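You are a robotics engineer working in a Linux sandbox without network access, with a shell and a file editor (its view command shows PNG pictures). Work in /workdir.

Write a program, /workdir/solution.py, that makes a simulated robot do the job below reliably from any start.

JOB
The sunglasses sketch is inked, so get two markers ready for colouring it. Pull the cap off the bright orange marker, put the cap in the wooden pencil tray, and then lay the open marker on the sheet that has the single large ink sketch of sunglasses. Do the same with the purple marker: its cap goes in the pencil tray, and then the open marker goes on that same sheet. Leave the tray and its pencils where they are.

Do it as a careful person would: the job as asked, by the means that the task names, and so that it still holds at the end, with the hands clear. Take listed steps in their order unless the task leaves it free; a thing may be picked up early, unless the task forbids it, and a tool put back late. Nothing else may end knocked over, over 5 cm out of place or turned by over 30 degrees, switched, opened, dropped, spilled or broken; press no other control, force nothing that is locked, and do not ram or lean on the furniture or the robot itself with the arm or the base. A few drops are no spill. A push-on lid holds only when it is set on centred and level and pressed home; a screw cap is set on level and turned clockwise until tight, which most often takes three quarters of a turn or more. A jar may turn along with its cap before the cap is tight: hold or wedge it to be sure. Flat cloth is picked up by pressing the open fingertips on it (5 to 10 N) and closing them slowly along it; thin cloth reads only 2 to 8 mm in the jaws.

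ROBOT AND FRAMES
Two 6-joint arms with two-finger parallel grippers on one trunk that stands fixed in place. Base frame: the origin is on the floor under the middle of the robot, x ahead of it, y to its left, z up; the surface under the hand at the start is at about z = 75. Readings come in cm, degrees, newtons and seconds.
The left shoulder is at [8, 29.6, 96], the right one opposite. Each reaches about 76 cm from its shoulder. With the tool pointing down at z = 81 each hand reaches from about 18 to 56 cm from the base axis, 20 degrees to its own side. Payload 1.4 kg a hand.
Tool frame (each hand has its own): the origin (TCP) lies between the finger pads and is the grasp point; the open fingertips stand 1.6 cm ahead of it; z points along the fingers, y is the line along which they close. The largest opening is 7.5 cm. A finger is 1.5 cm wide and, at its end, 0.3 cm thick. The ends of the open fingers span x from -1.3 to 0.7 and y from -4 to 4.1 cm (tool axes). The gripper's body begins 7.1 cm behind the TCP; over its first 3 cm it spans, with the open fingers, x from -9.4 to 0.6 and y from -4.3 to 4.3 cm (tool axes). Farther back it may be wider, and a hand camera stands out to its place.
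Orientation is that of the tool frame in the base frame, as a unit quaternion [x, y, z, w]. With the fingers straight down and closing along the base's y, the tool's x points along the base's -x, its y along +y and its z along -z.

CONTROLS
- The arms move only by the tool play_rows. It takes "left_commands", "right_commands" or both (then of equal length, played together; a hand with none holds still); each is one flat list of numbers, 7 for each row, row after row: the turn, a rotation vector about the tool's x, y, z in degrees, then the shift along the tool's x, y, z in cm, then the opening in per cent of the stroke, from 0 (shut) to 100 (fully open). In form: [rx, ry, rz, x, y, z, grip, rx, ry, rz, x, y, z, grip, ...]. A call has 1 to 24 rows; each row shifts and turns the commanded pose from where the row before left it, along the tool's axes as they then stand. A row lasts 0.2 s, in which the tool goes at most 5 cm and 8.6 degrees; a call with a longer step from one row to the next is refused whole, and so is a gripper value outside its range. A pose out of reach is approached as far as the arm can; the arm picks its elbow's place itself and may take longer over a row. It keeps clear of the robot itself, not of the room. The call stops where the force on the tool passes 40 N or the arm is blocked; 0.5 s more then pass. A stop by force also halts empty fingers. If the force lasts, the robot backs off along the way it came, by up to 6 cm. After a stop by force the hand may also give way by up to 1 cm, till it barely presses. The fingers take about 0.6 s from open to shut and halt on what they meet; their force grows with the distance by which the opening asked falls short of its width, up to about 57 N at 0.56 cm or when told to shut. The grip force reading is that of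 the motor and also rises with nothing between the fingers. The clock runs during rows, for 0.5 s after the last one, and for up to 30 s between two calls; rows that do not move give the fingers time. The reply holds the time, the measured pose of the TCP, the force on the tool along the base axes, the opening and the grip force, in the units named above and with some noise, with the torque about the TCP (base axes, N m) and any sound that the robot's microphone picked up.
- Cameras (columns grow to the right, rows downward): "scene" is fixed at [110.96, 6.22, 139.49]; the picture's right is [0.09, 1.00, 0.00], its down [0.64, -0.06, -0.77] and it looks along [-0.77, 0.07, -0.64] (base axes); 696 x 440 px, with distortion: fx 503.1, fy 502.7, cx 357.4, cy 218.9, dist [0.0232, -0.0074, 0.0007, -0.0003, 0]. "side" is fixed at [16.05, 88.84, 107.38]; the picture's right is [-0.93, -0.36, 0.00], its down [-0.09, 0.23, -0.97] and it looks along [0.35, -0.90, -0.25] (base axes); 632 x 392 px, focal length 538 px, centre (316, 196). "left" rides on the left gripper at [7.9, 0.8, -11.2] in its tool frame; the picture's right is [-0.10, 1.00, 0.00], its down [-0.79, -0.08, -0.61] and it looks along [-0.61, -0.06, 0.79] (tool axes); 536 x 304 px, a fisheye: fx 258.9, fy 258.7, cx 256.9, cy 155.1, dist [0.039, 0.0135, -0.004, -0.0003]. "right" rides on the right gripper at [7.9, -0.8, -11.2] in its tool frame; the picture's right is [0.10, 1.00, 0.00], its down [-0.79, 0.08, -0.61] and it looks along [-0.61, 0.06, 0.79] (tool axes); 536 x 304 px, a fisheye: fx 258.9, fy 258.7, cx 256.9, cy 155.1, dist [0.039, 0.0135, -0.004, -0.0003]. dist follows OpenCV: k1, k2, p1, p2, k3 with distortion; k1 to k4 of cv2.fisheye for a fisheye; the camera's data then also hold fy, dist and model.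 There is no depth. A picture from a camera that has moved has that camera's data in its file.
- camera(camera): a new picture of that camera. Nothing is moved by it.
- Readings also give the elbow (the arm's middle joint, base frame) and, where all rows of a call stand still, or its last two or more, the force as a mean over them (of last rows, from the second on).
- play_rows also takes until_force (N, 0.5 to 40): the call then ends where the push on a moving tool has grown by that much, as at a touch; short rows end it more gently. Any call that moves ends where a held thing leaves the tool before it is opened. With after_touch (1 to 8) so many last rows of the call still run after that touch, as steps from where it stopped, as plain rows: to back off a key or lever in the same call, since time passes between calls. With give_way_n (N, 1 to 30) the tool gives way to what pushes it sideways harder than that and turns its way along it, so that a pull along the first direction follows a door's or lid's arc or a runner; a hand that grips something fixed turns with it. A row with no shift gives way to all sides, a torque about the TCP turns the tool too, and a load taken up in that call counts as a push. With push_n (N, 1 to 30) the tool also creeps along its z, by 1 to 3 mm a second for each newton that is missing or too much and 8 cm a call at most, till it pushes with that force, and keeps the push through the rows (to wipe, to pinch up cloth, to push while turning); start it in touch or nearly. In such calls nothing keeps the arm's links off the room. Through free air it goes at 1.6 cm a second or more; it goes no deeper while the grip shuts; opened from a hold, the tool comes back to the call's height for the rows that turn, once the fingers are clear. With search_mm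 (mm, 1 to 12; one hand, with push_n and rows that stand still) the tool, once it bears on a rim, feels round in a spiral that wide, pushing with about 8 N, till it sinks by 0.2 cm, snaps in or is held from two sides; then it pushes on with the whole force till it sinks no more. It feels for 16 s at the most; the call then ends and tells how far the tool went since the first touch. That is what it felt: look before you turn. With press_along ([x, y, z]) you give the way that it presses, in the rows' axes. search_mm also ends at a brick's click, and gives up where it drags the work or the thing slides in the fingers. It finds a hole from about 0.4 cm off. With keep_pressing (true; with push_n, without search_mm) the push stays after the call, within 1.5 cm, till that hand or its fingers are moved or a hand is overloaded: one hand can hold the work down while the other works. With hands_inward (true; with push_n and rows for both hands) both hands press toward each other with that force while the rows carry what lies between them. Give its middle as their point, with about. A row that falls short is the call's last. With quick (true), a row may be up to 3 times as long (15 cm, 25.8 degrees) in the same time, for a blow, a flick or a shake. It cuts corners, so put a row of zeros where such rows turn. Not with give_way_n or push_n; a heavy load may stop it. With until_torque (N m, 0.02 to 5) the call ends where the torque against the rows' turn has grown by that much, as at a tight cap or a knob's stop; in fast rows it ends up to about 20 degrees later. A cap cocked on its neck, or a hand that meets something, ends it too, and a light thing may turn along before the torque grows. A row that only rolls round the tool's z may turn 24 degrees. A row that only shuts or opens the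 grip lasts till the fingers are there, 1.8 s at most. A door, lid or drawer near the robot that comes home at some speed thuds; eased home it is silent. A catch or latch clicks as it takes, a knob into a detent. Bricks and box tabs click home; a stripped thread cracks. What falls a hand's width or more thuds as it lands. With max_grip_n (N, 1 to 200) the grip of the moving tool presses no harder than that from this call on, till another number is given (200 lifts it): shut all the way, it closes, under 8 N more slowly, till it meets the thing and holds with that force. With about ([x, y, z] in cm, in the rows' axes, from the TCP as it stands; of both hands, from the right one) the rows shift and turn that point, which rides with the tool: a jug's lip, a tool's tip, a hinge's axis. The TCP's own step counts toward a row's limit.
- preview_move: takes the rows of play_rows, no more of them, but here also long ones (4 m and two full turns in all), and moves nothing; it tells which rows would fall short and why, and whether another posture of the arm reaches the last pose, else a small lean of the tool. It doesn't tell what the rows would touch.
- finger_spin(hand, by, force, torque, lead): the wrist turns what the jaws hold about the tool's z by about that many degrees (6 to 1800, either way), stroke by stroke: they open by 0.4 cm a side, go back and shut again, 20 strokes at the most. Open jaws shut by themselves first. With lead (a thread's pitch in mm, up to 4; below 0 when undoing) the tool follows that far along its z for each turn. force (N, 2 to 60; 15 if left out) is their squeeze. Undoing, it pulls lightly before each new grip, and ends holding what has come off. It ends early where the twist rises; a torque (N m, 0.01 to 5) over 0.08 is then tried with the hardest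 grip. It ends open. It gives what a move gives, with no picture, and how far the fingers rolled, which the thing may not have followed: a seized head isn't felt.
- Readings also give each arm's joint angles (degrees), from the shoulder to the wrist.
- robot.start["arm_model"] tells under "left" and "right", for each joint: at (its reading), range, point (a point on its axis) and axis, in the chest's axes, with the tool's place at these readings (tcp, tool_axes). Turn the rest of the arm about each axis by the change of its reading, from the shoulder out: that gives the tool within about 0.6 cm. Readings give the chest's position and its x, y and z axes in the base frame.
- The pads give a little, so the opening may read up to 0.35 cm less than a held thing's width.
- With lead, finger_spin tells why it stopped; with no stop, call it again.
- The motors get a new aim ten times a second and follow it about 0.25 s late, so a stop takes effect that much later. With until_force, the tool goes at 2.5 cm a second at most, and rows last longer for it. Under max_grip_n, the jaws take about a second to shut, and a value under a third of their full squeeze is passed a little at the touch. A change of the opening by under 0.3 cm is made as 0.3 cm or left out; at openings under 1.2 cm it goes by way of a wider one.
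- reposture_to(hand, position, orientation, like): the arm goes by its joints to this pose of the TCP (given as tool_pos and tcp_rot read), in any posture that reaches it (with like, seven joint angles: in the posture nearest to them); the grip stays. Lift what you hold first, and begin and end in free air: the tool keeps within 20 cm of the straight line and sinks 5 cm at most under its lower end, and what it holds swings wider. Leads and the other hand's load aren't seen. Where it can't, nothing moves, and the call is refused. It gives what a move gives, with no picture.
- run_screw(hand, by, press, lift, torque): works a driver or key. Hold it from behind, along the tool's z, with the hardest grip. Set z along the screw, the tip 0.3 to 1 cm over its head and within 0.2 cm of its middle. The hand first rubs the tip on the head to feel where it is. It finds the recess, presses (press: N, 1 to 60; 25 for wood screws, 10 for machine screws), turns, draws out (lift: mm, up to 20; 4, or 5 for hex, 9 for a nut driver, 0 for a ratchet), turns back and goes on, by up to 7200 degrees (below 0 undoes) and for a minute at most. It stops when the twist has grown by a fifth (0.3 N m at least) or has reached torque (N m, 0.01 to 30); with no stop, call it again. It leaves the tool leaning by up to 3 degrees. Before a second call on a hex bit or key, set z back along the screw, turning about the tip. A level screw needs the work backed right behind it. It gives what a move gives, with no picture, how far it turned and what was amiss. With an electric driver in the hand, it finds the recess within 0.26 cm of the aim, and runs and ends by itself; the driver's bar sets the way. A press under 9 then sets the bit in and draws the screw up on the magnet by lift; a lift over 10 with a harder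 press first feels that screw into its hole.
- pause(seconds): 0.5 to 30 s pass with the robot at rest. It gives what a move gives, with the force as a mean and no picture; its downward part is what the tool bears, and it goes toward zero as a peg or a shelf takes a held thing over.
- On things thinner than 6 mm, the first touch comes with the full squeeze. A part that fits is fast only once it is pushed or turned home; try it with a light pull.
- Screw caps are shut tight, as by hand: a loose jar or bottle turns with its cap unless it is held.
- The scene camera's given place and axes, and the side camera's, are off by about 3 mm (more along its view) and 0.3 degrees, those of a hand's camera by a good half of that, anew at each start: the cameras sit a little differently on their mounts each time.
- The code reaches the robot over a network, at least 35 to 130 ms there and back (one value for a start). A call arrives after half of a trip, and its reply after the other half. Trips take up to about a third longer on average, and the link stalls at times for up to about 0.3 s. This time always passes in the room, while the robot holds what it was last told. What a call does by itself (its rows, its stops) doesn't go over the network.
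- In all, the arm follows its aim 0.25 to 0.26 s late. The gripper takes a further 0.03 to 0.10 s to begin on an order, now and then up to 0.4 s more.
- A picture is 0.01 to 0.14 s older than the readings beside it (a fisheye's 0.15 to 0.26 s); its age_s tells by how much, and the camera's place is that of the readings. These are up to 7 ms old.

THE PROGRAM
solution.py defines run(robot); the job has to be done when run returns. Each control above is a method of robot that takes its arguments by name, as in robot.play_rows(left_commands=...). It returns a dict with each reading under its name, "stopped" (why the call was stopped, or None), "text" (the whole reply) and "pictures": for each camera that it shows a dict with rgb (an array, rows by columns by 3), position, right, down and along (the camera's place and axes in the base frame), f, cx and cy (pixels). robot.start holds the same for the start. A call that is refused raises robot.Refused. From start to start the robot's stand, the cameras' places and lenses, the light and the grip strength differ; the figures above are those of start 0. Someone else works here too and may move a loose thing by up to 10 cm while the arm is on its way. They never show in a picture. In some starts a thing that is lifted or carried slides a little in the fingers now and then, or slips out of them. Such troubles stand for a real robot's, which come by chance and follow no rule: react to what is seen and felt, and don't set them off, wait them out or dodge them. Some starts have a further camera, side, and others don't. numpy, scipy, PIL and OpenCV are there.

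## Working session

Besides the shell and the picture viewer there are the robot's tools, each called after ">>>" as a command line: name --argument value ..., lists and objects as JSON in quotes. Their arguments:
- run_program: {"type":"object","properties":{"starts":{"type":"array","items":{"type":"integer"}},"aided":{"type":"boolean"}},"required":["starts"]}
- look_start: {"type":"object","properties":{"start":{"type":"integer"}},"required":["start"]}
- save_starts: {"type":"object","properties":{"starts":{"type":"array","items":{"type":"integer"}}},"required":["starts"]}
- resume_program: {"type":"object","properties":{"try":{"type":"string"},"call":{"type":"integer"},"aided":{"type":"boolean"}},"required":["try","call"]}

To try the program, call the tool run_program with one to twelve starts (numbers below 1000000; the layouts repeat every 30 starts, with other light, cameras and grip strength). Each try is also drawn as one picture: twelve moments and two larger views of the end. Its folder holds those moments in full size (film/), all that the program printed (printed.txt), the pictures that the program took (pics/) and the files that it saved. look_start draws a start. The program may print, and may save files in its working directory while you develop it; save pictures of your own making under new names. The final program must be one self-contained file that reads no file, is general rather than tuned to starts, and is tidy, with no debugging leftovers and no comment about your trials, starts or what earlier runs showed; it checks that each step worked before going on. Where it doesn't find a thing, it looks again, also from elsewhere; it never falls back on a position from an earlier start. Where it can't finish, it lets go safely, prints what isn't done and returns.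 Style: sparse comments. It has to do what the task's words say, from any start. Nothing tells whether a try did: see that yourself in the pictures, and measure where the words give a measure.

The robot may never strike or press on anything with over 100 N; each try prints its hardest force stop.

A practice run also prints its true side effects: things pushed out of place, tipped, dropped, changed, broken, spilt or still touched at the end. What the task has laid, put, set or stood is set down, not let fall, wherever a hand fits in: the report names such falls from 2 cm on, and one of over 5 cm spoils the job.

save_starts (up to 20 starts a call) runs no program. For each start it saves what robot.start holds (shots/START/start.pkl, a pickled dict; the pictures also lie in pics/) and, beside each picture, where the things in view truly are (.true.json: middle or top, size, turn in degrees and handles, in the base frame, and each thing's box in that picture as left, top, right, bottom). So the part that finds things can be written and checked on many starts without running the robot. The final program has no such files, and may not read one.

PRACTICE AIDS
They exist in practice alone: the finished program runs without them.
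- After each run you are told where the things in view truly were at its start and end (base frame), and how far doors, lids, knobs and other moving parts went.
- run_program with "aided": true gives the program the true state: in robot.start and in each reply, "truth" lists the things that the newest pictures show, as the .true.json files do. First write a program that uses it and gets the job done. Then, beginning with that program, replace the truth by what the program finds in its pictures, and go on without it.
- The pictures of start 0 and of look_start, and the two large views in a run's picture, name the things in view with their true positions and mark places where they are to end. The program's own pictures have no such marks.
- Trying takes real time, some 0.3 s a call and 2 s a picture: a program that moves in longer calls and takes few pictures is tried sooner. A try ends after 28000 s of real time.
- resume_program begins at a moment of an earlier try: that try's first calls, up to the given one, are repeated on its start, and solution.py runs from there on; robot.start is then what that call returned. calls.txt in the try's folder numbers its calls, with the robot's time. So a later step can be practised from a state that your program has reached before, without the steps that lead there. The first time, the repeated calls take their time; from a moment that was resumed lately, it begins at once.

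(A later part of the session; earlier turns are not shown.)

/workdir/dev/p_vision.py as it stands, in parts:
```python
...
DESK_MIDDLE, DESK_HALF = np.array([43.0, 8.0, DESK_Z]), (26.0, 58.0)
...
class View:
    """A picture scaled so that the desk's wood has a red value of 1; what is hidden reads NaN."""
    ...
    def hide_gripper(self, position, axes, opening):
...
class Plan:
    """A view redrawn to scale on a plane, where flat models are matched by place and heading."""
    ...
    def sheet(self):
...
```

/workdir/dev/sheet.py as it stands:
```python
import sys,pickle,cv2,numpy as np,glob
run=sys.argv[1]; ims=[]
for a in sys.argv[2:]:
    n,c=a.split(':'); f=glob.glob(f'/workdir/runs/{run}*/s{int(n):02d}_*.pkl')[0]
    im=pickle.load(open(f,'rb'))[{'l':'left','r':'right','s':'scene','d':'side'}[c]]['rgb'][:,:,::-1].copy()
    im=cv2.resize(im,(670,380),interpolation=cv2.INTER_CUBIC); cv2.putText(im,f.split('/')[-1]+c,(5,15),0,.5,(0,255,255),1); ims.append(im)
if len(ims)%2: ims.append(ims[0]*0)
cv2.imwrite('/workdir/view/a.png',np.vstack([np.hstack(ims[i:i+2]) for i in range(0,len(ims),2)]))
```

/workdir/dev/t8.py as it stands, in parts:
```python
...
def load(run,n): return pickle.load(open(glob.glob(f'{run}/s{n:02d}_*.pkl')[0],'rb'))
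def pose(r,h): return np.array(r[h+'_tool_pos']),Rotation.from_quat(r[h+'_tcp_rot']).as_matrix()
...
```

```bash
cd /workdir && grep -rh "short\|in reach" runs/00*/printed.txt | head -8 | cut -c1-600; cat > dev/t12.py <<'E'
import sys; sys.path.insert(0,'dev')
from t8 import *
for n,cam in ((12,'scene'),(12,'left'),(13,'scene'),(13,'left'),(25,'scene'),(25,'left'),(26,'scene'),(26,'left')):
    L=[]
    for run in sorted(glob.glob('runs/010_*')):
      d=load(run,n); v=View(d[cam])
      for h in('left','right'):
        if cam in(h,'scene'): v.hide_gripper(*pose(d['r'],h),d['r'][h+'_width'])
      T={t['name']:t for t in d['truth']}; c=np.array(T['sunglasses sketch']['centre'])
      t=Plan(v,DESK_MIDDLE,DESK_HALF).sheet(); L.append([*(t.centre-c)[:2],(t.heading+90)%180-90,t.score])
    print(n,cam,'\n',np.array(L).T)
E
python dev/t12.py; grep -h "land\|pull" runs/010_start1/printed.txt | cut -c1-260 | head -24
```

```text
{'stopped': None, 'text': 'every row is in reach', 'every row is in reach': '', 'truth': [{'name': 'carrot orange marker', 'centre': [46.5, 16.0, 75.8], 'size': [1.5, 1.5, 15.0], 'yaw': -90.0, 'tilt': 90, 'foot_top_z': [75.0, 76.5]}, {'name': 'pencil tray', 'top': [43.0, -8.0, 75.4], 'size': [6.6, 19.0], 'yaw': -90.0}, {'name': 'sunglasses sketch', 'centre': [43.0, 35.0, 75.0], 'corners': [[60.4, 31.8, 75.0], [50.5, 51.0, 75.0], [25.6, 38.2, 75.0], [35.5, 19.0, 75.0]], 'top_z': 75.1, 'own_corners': [[25.6, 38.2, 75.0], [35.5, 19.0, 75.0], [60.4, 31.8, 75.0], [50.5, 51.0, 75.0]], 'lies_open': 1
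{'stopped': None, 'text': 'left hand would fall short: row 1 (row 1: the arm would meet the other arm; short by 18.9 cm and 0.0 degrees; no clear posture reaches the last pose from here)', 'left hand would fall short': 'row 1 (row 1: the arm would meet the other arm; short by 18.9 cm and 0.0 degrees; no clear posture reaches the last pose from here)', 'truth': [{'name': 'carrot orange marker', 'centre': [46.5, 16.0, 75.8], 'size': [1.5, 1.5, 15.0], 'yaw': -90.0, 'tilt': 90, 'foot_top_z': [75.0, 76.5]}, {'name': 'pencil tray', 'top': [43.0, -8.0, 75.4], 'size': [6.6, 19.0], 'yaw': -90.0}, {'nam
12 scene 
 [[ -0.2   -0.31   5.07   1.02   0.08  -0.21   0.07   0.35]
 [ -0.09   0.21   4.9    3.23  -0.53   0.12   1.56  -0.55]
 [ 27.75  27.12 -85.88 -60.62  28.38  28.38  27.62  27.62]
 [  0.91   0.8    0.38   0.44   0.92   0.65   0.43   0.73]]
12 left 
 [[-0.09 -0.11  0.2  -1.9  -0.28 -0.49  0.19 -0.25]
 [-1.17  0.28 -0.16 -1.49  0.3  -0.47 -0.23  0.06]
 [28.88 28.88 24.62 29.   21.5  25.88 22.75 30.12]
 [ 0.6   0.62  0.62  0.63  0.6   0.6   0.61  0.61]]
13 scene 
 [[-0.29 -0.22  0.58  1.83  0.16  0.84 -0.26  0.44]
 [ 0.28 -0.1  -1.3   7.32 -0.4  -0.47 -1.55 -0.51]
 [28.88 27.12 25.25 38.75 27.62 26.5  34.5  27.12]
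 [ 0.91  0.89  0.52  0.51  0.96  0.67  0.44  0.82]]
13 left 
 [[ -0.34   0.05  -0.28  -1.24   1.    -0.68   0.19   0.73]
 [ -1.04   0.15   0.09  -0.77   1.41   0.12   0.03   0.93]
 [ 34.5   29.5   29.5  -52.62  28.38  28.25  26.5   32.62]
 [  0.7    0.68   0.71   0.71   0.7    0.72   0.7    0.69]]
25 scene 
 [[ -0.22   0.39  -0.19  -0.99   0.3    0.1   -0.06   0.89]
 [  0.06  -1.03  -0.74  -0.18  -0.53  -0.7    0.37  -0.15]
 [ 28.88  26.38  29.   -52.    28.25  27.75  28.25  27.62]
 [  0.76   0.52   0.58   0.8    0.79   0.76   0.6    0.75]]
25 left 
 [[ -0.4    0.68   0.35   0.32   0.37  -0.04   0.84   0.32]
 [ -0.46   0.03   0.35   0.26   0.82   0.48   0.46   0.24]
 [ 34.5   33.88  27.62 -54.5   27.    30.75  29.    32.62]
 [  0.64   0.63   0.63   0.6    0.63   0.62   0.62   0.66]]
26 scene 
 [[ -0.24   0.1    0.19  -0.8    0.21   0.01   0.02   0.38]
 [ -0.17  -0.16  -0.21  -0.18  -0.46  -0.56   0.3   -0.46]
 [ 28.88  28.25  25.25 -53.88  28.38  27.62  27.75  26.5 ]
 [  0.81   0.78   0.6    0.82   0.88   0.73   0.7    0.79]]
26 left 
 [[ -0.45   0.57   0.35  -0.91   0.61  -0.23   0.71   0.59]
 [ -0.76   0.02   0.28  -0.46   0.5    0.4    0.1    0.1 ]
 [ 32.    29.5   27.62 -53.88  27.    28.88  27.62  30.12]
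 [  0.66   0.71   0.71   0.68   0.67   0.68   0.7    0.7 ]]
land [(76.65, 77.29, 2.0), (76.3, 77.04, 1.2), (75.95, 76.77, 2.4), (75.6, 76.72, 4.0), (75.25, 76.7, 4.8)]
pull 4.0 ([-0.2, -0.1, -0.0], [0.0, 0.0, -0.0], [5.0, -1.2, -0.3], 1.42) ([0.3, -0.1, -0.0], [-0.0, -0.0, -1.0], [-2.0, -0.9, 0.5], 1.39)
pull 5.5 ([-0.3, -0.1, -0.1], [0.0, 0.0, -0.0], [1.8, 0.7, -0.8], 1.42) ([0.4, -0.1, 0.0], [0.0, -0.0, -1.0], [-1.4, 1.0, 0.0], 1.39)
pull 7.0 ([-0.4, -0.0, 0.0], [0.0, 1.0, -0.0], [8.1, -2.4, -2.8], 1.42) ([0.4, -0.1, 0.1], [-0.0, -0.0, -1.0], [-5.0, 0.7, 0.3], 1.39)
pull 8.5 ([-0.4, -0.0, 0.0], [0.0, 1.0, -0.0], [9.7, -2.6, -3.3], 1.42) ([0.5, -0.1, 0.1], [-0.0, -0.0, -1.0], [-11.9, -0.6, 1.5], 1.39)
pull 10.0 ([-0.5, -0.0, 0.0], [1.0, 1.0, -0.0], [8.0, -0.8, -3.1], 1.42) ([0.5, -0.1, 0.1], [-0.0, -0.0, -1.0], [-4.5, 0.8, 0.1], 1.39)
pull 11.5 ([-0.6, -0.0, 0.1], [1.0, 1.0, -0.0], [12.8, -1.7, -3.4], 1.42) ([0.5, -0.1, 0.1], [0.0, -0.0, -1.0], [-8.4, 0.8, 1.7], 1.39)
pull 13.0 ([-0.6, 0.0, 0.0], [1.0, 1.0, -0.0], [11.0, -1.3, -2.7], 1.42) ([0.5, -0.1, 0.1], [0.0, -0.0, -1.0], [-11.8, 0.9, 1.0], 1.39)
pull 14.5 ([-7.4, 0.2, 0.2], [1.0, 16.0, -5.0], [-1.8, -0.3, 1.3], 1.42) ([7.1, -1.5, 1.3], [0.0, -15.0, -5.0], [1.6, -0.7, -1.7], 1.39)
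land [(76.95, 77.37, 2.5), (76.6, 77.01, 2.2), (76.25, 76.76, 1.8), (75.9, 76.64, 4.6), (75.55, 76.62, 5.9)]
landed [([42.9, 27.9, 75.9], -93.0, 89), ([46.9, -16.7, 76.1], 88.0, 91)] [40.98, 27.84, 76.71] [46.19, -17.05, 85.49] 1.42 7.49 57.4
land [(76.65, 77.29, 1.7), (76.3, 77.01, 1.2), (75.95, 76.84, 4.2), (75.6, 76.83, 5.6)]
pull 4.0 ([0.2, 0.1, 0.0], [0.0, -0.0, 0.0], [-10.6, 1.3, 1.4], 1.42) ([-0.1, 0.0, -0.0], [-0.0, 0.0, 0.0], [6.7, -0.3, -0.8], 1.32)
pull 5.5 ([0.3, 0.1, 0.1], [0.0, -0.0, 0.0], [-5.3, -0.4, 0.5], 1.42) ([-0.1, 0.0, -0.0], [-0.0, 1.0, 0.0], [3.4, -2.8, -0.1], 1.32)
pull 7.0 ([0.3, 0.1, 0.1], [0.0, -1.0, 0.0], [-6.7, -0.4, -1.1], 1.42) ([-0.2, -0.0, -0.0], [-0.0, 1.0, 0.0], [6.8, -1.3, 0.6], 1.32)
pull 8.5 ([0.4, 0.1, 0.0], [0.0, -1.0, 0.0], [-12.2, 1.0, 0.8], 1.42) ([-0.2, -0.0, -0.1], [-1.0, 1.0, 0.0], [8.0, -1.6, 0.2], 1.32)
pull 10.0 ([0.4, 0.2, 0.0], [-0.0, -1.0, 0.0], [-2.1, 0.3, -0.2], 1.42) ([-0.3, -0.1, -0.1], [-1.0, 1.0, 0.0], [7.5, -2.7, -0.1], 1.32)
pull 11.5 ([0.5, 0.2, -0.0], [-0.0, -1.0, 0.0], [-11.5, 0.5, 1.7], 1.42) ([-0.4, -0.1, -0.2], [-1.0, 1.0, -0.0], [11.2, -1.3, -0.2], 1.32)
pull 13.0 ([7.0, 1.4, 1.4], [-0.0, -15.0, 6.0], [-2.3, 1.4, -0.9], 1.42) ([-7.2, -0.1, -0.4], [-1.0, 15.0, 6.0], [-5.4, -1.0, 3.0], 1.32)
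land [(76.95, 77.11, 1.8), (76.6, 76.69, 1.6), (76.25, 76.67, 2.6), (75.9, 76.65, 4.7)]
landed [([44.1, 21.2, 75.9], -93.0, 89), ([41.3, -19.1, 76.1], -93.0, 91)] [45.24, 21.35, 76.71] [39.24, -19.1, 85.35] 1.42 7.49 58.2
```

```bash
cd /workdir && python - <<'E'
import sys; sys.path.insert(0,'dev')
from t8 import *
for run in sorted(glob.glob('runs/010_*')):
  o=[]
  for n in (1,12,13,25,26):
    d=load(run,n); t=[t for t in d['truth'] if t['name']=='sunglasses sketch']
    if t: c=np.array(t[0]['own_corners']); o.append((n,t[0]['centre'][:2],int(np.degrees(np.arctan2(*(c[2]-c[1])[1::-1])))))
  print(run,o)
E
python dev/sheet.py 010_start5 12:s 12:l 13:s 13:l; grep -o "^[0-9]* [0-9.]* \[[^]]*\] [0-9.]*\|('sutch[^)]*)" runs/010_start5/trace.txt | paste - - | sed -n 62,85p
```

```text
runs/010_start1 [(1, [43.0, 25.0], 27), (12, [43.0, 25.0], 27), (13, [42.8, 24.5], 28), (25, [42.8, 24.5], 28), (26, [42.8, 24.0], 27)]
runs/010_start3 [(1, [43.0, 35.0], 27), (12, [43.0, 35.0], 27), (13, [43.1, 35.0], 27), (25, [43.1, 35.0], 27), (26, [43.0, 35.4], 27)]
runs/010_start4 [(1, [43.0, 25.0], 27), (12, [43.0, 25.0], 27), (13, [43.0, 25.0], 27), (25, [43.0, 25.0], 27), (26, [43.0, 25.6], 27)]
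runs/010_start5 [(1, [43.0, 30.0], 27), (12, [43.0, 30.0], 27), (13, [42.6, 34.1], 127), (25, [42.6, 34.1], 127), (26, [42.6, 33.6], 126)]
runs/010_start6 [(1, [43.0, 35.0], 27), (12, [43.0, 35.0], 27), (13, [42.9, 35.5], 27), (25, [42.9, 35.5], 27), (26, [42.8, 36.0], 28)]
runs/010_start7 [(1, [43.0, 25.0], 27), (12, [43.0, 25.0], 27), (13, [42.9, 25.0], 27), (25, [42.9, 25.0], 27), (26, [42.8, 25.6], 27)]
runs/010_start8 [(1, [43.0, 30.0], 27), (12, [43.0, 30.0], 27), (13, [43.2, 30.1], 27), (25, [43.2, 30.1], 27), (26, [43.1, 30.2], 27)]
runs/010_start9 [(1, [43.0, 35.0], 27), (12, [43.0, 35.0], 27), (13, [43.1, 35.0], 27), (25, [43.1, 35.0], 27), (26, [43.0, 35.0], 26)]
79 71.3 [33.37, 2.09, 78.95] 4.51	('sutch', [42.6, 34.1, 75.0], None, None)
80 72.1 [33.35, 2.15, 78.94] 4.51	('sutch', [42.6, 34.1, 75.0], None, None)
81 73.2 [33.59, 1.86, 77.6] 4.51	('sutch', [42.6, 34.1, 75.0], None, None)
82 74.0 [33.58, 1.9, 77.22] 4.51	('sutch', [42.6, 34.1, 75.0], None, None)
83 74.8 [33.57, 1.91, 76.8] 4.51	('sutch', [42.6, 34.1, 75.0], None, None)
84 75.6 [33.62, 1.87, 76.69] 4.51	('sutch', [42.6, 34.1, 75.0], None, None)
85 76.3 [33.62, 1.88, 76.68] 4.51	('sutch', [42.6, 34.1, 75.0], None, None)
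86 77.1 [33.61, 1.88, 76.73] 4.51	('sutch', [42.6, 34.1, 75.0], None, None)
88 78.2 [33.45, 2.16, 76.69] 1.46	('sutch', [42.6, 34.1, 75.0], None, None)
89 79.2 [33.29, 1.65, 79.92] 1.43	('sutch', [42.6, 34.1, 75.0], None, None)
90 81.3 [45.29, 0.71, 81.46] 1.43	('sutch', [42.6, 34.1, 75.0], None, None)
91 82.1 [45.58, 0.66, 81.3] 1.43	('sutch', [42.6, 34.1, 75.0], None, None)
93 84.4 [45.58, 0.66, 81.29] 1.43	('sutch', [42.6, 34.1, 75.0], None, None)
94 85.4 [45.58, 0.66, 81.29] 1.43	('sutch', [42.6, 34.1, 75.0], None, None)
95 86.1 [45.58, 0.66, 81.29] 1.43	('sutch', [42.6, 34.1, 75.0], None, None)
97 87.6 [45.58, 0.66, 81.29] 1.43	('sutch', [42.6, 34.1, 75.0], None, None)
98 88.5 [45.58, 0.66, 81.29] 1.43	('sutch', [42.6, 34.1, 75.0], None, None)
100 89.5 [45.58, 0.66, 81.35] 1.43	('sutch', [42.6, 34.1, 75.0], None, None)
101 91.1 [45.82, 0.7, 81.27] 1.43	('sutch', [42.6, 34.1, 75.0], None, None)
102 92.1 [45.91, 0.75, 81.25] 1.43	('sutch', [42.6, 34.1, 75.0], None, None)
103 93.0 [45.98, 0.75, 81.24] 1.43	('sutch', [42.6, 34.1, 75.0], None, None)
104 94.0 [46.08, 0.75, 81.24] 1.43	('sutch', [42.6, 34.1, 75.0], None, None)
105 95.0 [46.13, 0.78, 81.19] 1.43	('sutch', [42.6, 34.1, 75.0], None, None)
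106 96.2 [46.17, 0.8, 81.15] 1.43	('sutch', [42.6, 34.1, 75.0], None, None)
```

View /workdir/view/a.png

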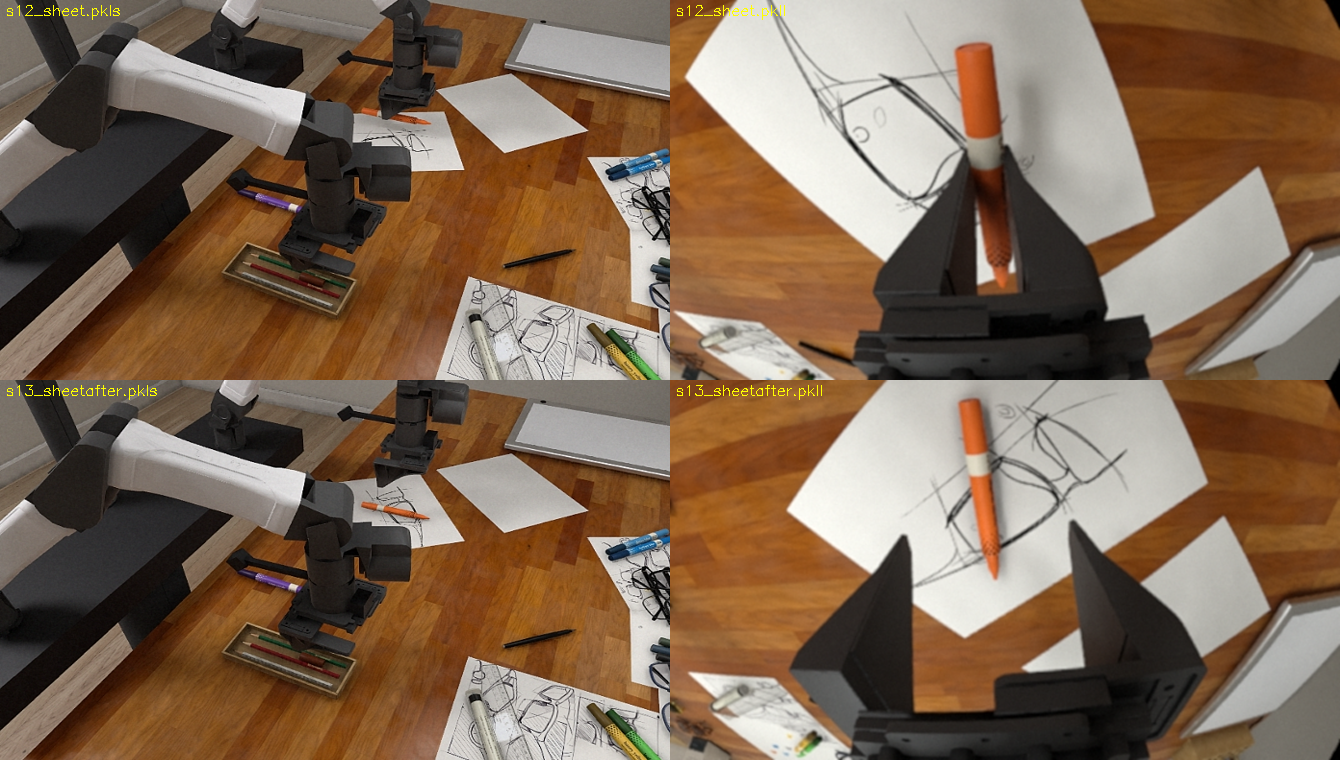

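```bash
cd /workdir && for s in 5 1; do grep -o "^[0-9]* [0-9.]* \[[^]]*\] [0-9.]*\|('sutch[^)]*)\|('caker[^)]*)" runs/010_start$s/trace.txt | paste - - - | awk '$1>55 && $1<76'; grep "^land " runs/010_start$s/printed.txt | sed -n 2p; done
```

```text
58 53.5 [41.27, 33.03, 77.69] 1.43	('caker', [43.5, 33.1, 76.9], -87.0, 89)	('sutch', [43.0, 30.0, 75.0], None, None)
59 54.2 [41.25, 33.02, 77.36] 1.43	('caker', [43.5, 33.1, 76.6], -87.0, 89)	('sutch', [43.0, 30.0, 75.0], None, None)
60 55.0 [41.31, 33.03, 76.97] 1.43	('caker', [43.6, 33.1, 76.2], -87.0, 89)	('sutch', [43.0, 30.0, 75.0], None, None)
61 55.8 [41.36, 33.01, 76.69] 1.43	('caker', [43.7, 33.1, 75.9], -87.0, 89)	('sutch', [43.0, 30.0, 75.0], None, None)
62 56.6 [41.39, 33.04, 76.68] 1.43	('caker', [43.7, 33.2, 75.9], -87.0, 88)	('sutch', [43.7, 30.8, 75.0], None, None)
63 57.3 [41.4, 33.06, 76.68] 1.43	('caker', [43.7, 33.2, 75.9], -88.0, 88)	('sutch', [43.9, 33.1, 75.0], None, None)
64 58.1 [41.31, 33.12, 76.7] 1.43	('caker', [43.6, 33.2, 75.9], -88.0, 89)	('sutch', [42.8, 34.6, 75.0], None, None)
65 58.9 [41.29, 33.1, 76.7] 2.62	('caker', [43.5, 32.9, 75.8], -86.0, 90)	('sutch', [42.7, 34.1, 75.0], None, None)
66 60.3 [40.82, 33.0, 85.85] 2.62	('caker', [43.5, 32.9, 75.8], -86.0, 90)	('sutch', [42.6, 34.1, 75.0], None, None)
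67 61.9 [40.82, 33.02, 85.99] 7.51	('caker', [43.5, 32.9, 75.8], -86.0, 90)	('sutch', [42.6, 34.1, 75.0], None, None)
70 64.8 [31.64, 2.11, 85.87] 7.51	('caker', [43.5, 32.9, 75.8], -86.0, 90)	('sutch', [42.6, 34.1, 75.0], None, None)
72 66.0 [33.56, 1.75, 80.07] 7.51	('caker', [43.5, 32.9, 75.8], -86.0, 90)	('sutch', [42.6, 34.1, 75.0], None, None)
73 66.8 [33.64, 1.9, 79.7] 7.51	('caker', [43.5, 32.9, 75.8], -86.0, 90)	('sutch', [42.6, 34.1, 75.0], None, None)
74 67.6 [33.43, 2.07, 79.42] 7.51	('caker', [43.5, 32.9, 75.8], -86.0, 90)	('sutch', [42.6, 34.1, 75.0], None, None)
75 68.4 [33.43, 2.08, 79.43] 7.51	('caker', [43.5, 32.9, 75.8], -86.0, 90)	('sutch', [42.6, 34.1, 75.0], None, None)
land [(76.95, 77.36, 1.5), (76.6, 76.97, 0.7), (76.25, 76.69, 3.9), (75.9, 76.68, 4.6), (75.55, 76.68, 6.0)]
56 53.0 [41.33, 28.07, 80.65] 1.42	('caker', [43.2, 28.1, 79.9], -93.0, 89)	('sutch', [43.0, 25.0, 75.0], None, None)
57 53.7 [40.85, 27.91, 80.29] 1.42	('caker', [42.7, 28.0, 79.5], -93.0, 89)	('sutch', [43.0, 25.0, 75.0], None, None)
60 55.2 [41.02, 27.81, 77.69] 1.42	('caker', [42.9, 27.9, 76.9], -93.0, 89)	('sutch', [43.0, 25.0, 75.0], None, None)
61 56.0 [41.08, 27.82, 77.37] 1.42	('caker', [43.0, 27.9, 76.6], -93.0, 89)	('sutch', [43.0, 25.0, 75.0], None, None)
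62 56.8 [41.07, 27.8, 77.01] 1.42	('caker', [43.0, 27.9, 76.3], -93.0, 89)	('sutch', [43.0, 25.0, 75.0], None, None)
63 57.5 [41.04, 27.81, 76.76] 1.42	('caker', [42.9, 27.9, 76.0], -93.0, 89)	('sutch', [43.0, 25.0, 75.0], None, None)
64 58.3 [41.04, 27.83, 76.64] 1.42	('caker', [42.9, 27.9, 75.9], -93.0, 89)	('sutch', [43.0, 25.0, 75.0], None, None)
65 59.0 [41.04, 27.83, 76.62] 1.42	('caker', [42.9, 27.9, 75.9], -93.0, 89)	('sutch', [43.0, 25.0, 75.0], None, None)
66 59.8 [40.98, 27.84, 76.71] 1.42	('caker', [42.9, 27.9, 75.9], -93.0, 89)	('sutch', [42.9, 25.0, 75.0], None, None)
67 60.8 [40.82, 27.85, 76.7] 2.61	('caker', [42.7, 27.6, 75.8], -91.0, 90)	('sutch', [42.8, 24.5, 75.0], None, None)
68 62.1 [40.68, 27.85, 85.76] 2.61	('caker', [42.7, 27.6, 75.8], -91.0, 90)	('sutch', [42.8, 24.5, 75.0], None, None)
69 63.7 [40.73, 27.83, 85.82] 7.49	('caker', [42.7, 27.6, 75.8], -91.0, 90)	('sutch', [42.8, 24.5, 75.0], None, None)
72 66.6 [31.48, -3.2, 85.87] 7.49	('caker', [42.7, 27.6, 75.8], -91.0, 90)	('sutch', [42.8, 24.5, 75.0], None, None)
74 67.8 [33.48, -3.25, 80.05] 7.49	('caker', [42.7, 27.6, 75.8], -91.0, 90)	('sutch', [42.8, 24.5, 75.0], None, None)
75 68.6 [33.63, -3.21, 79.81] 7.49	('caker', [42.7, 27.6, 75.8], -91.0, 90)	('sutch', [42.8, 24.5, 75.0], None, None)
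land [(76.95, 77.37, 2.5), (76.6, 77.01, 2.2), (76.25, 76.76, 1.8), (75.9, 76.64, 4.6), (75.55, 76.62, 5.9)]
```

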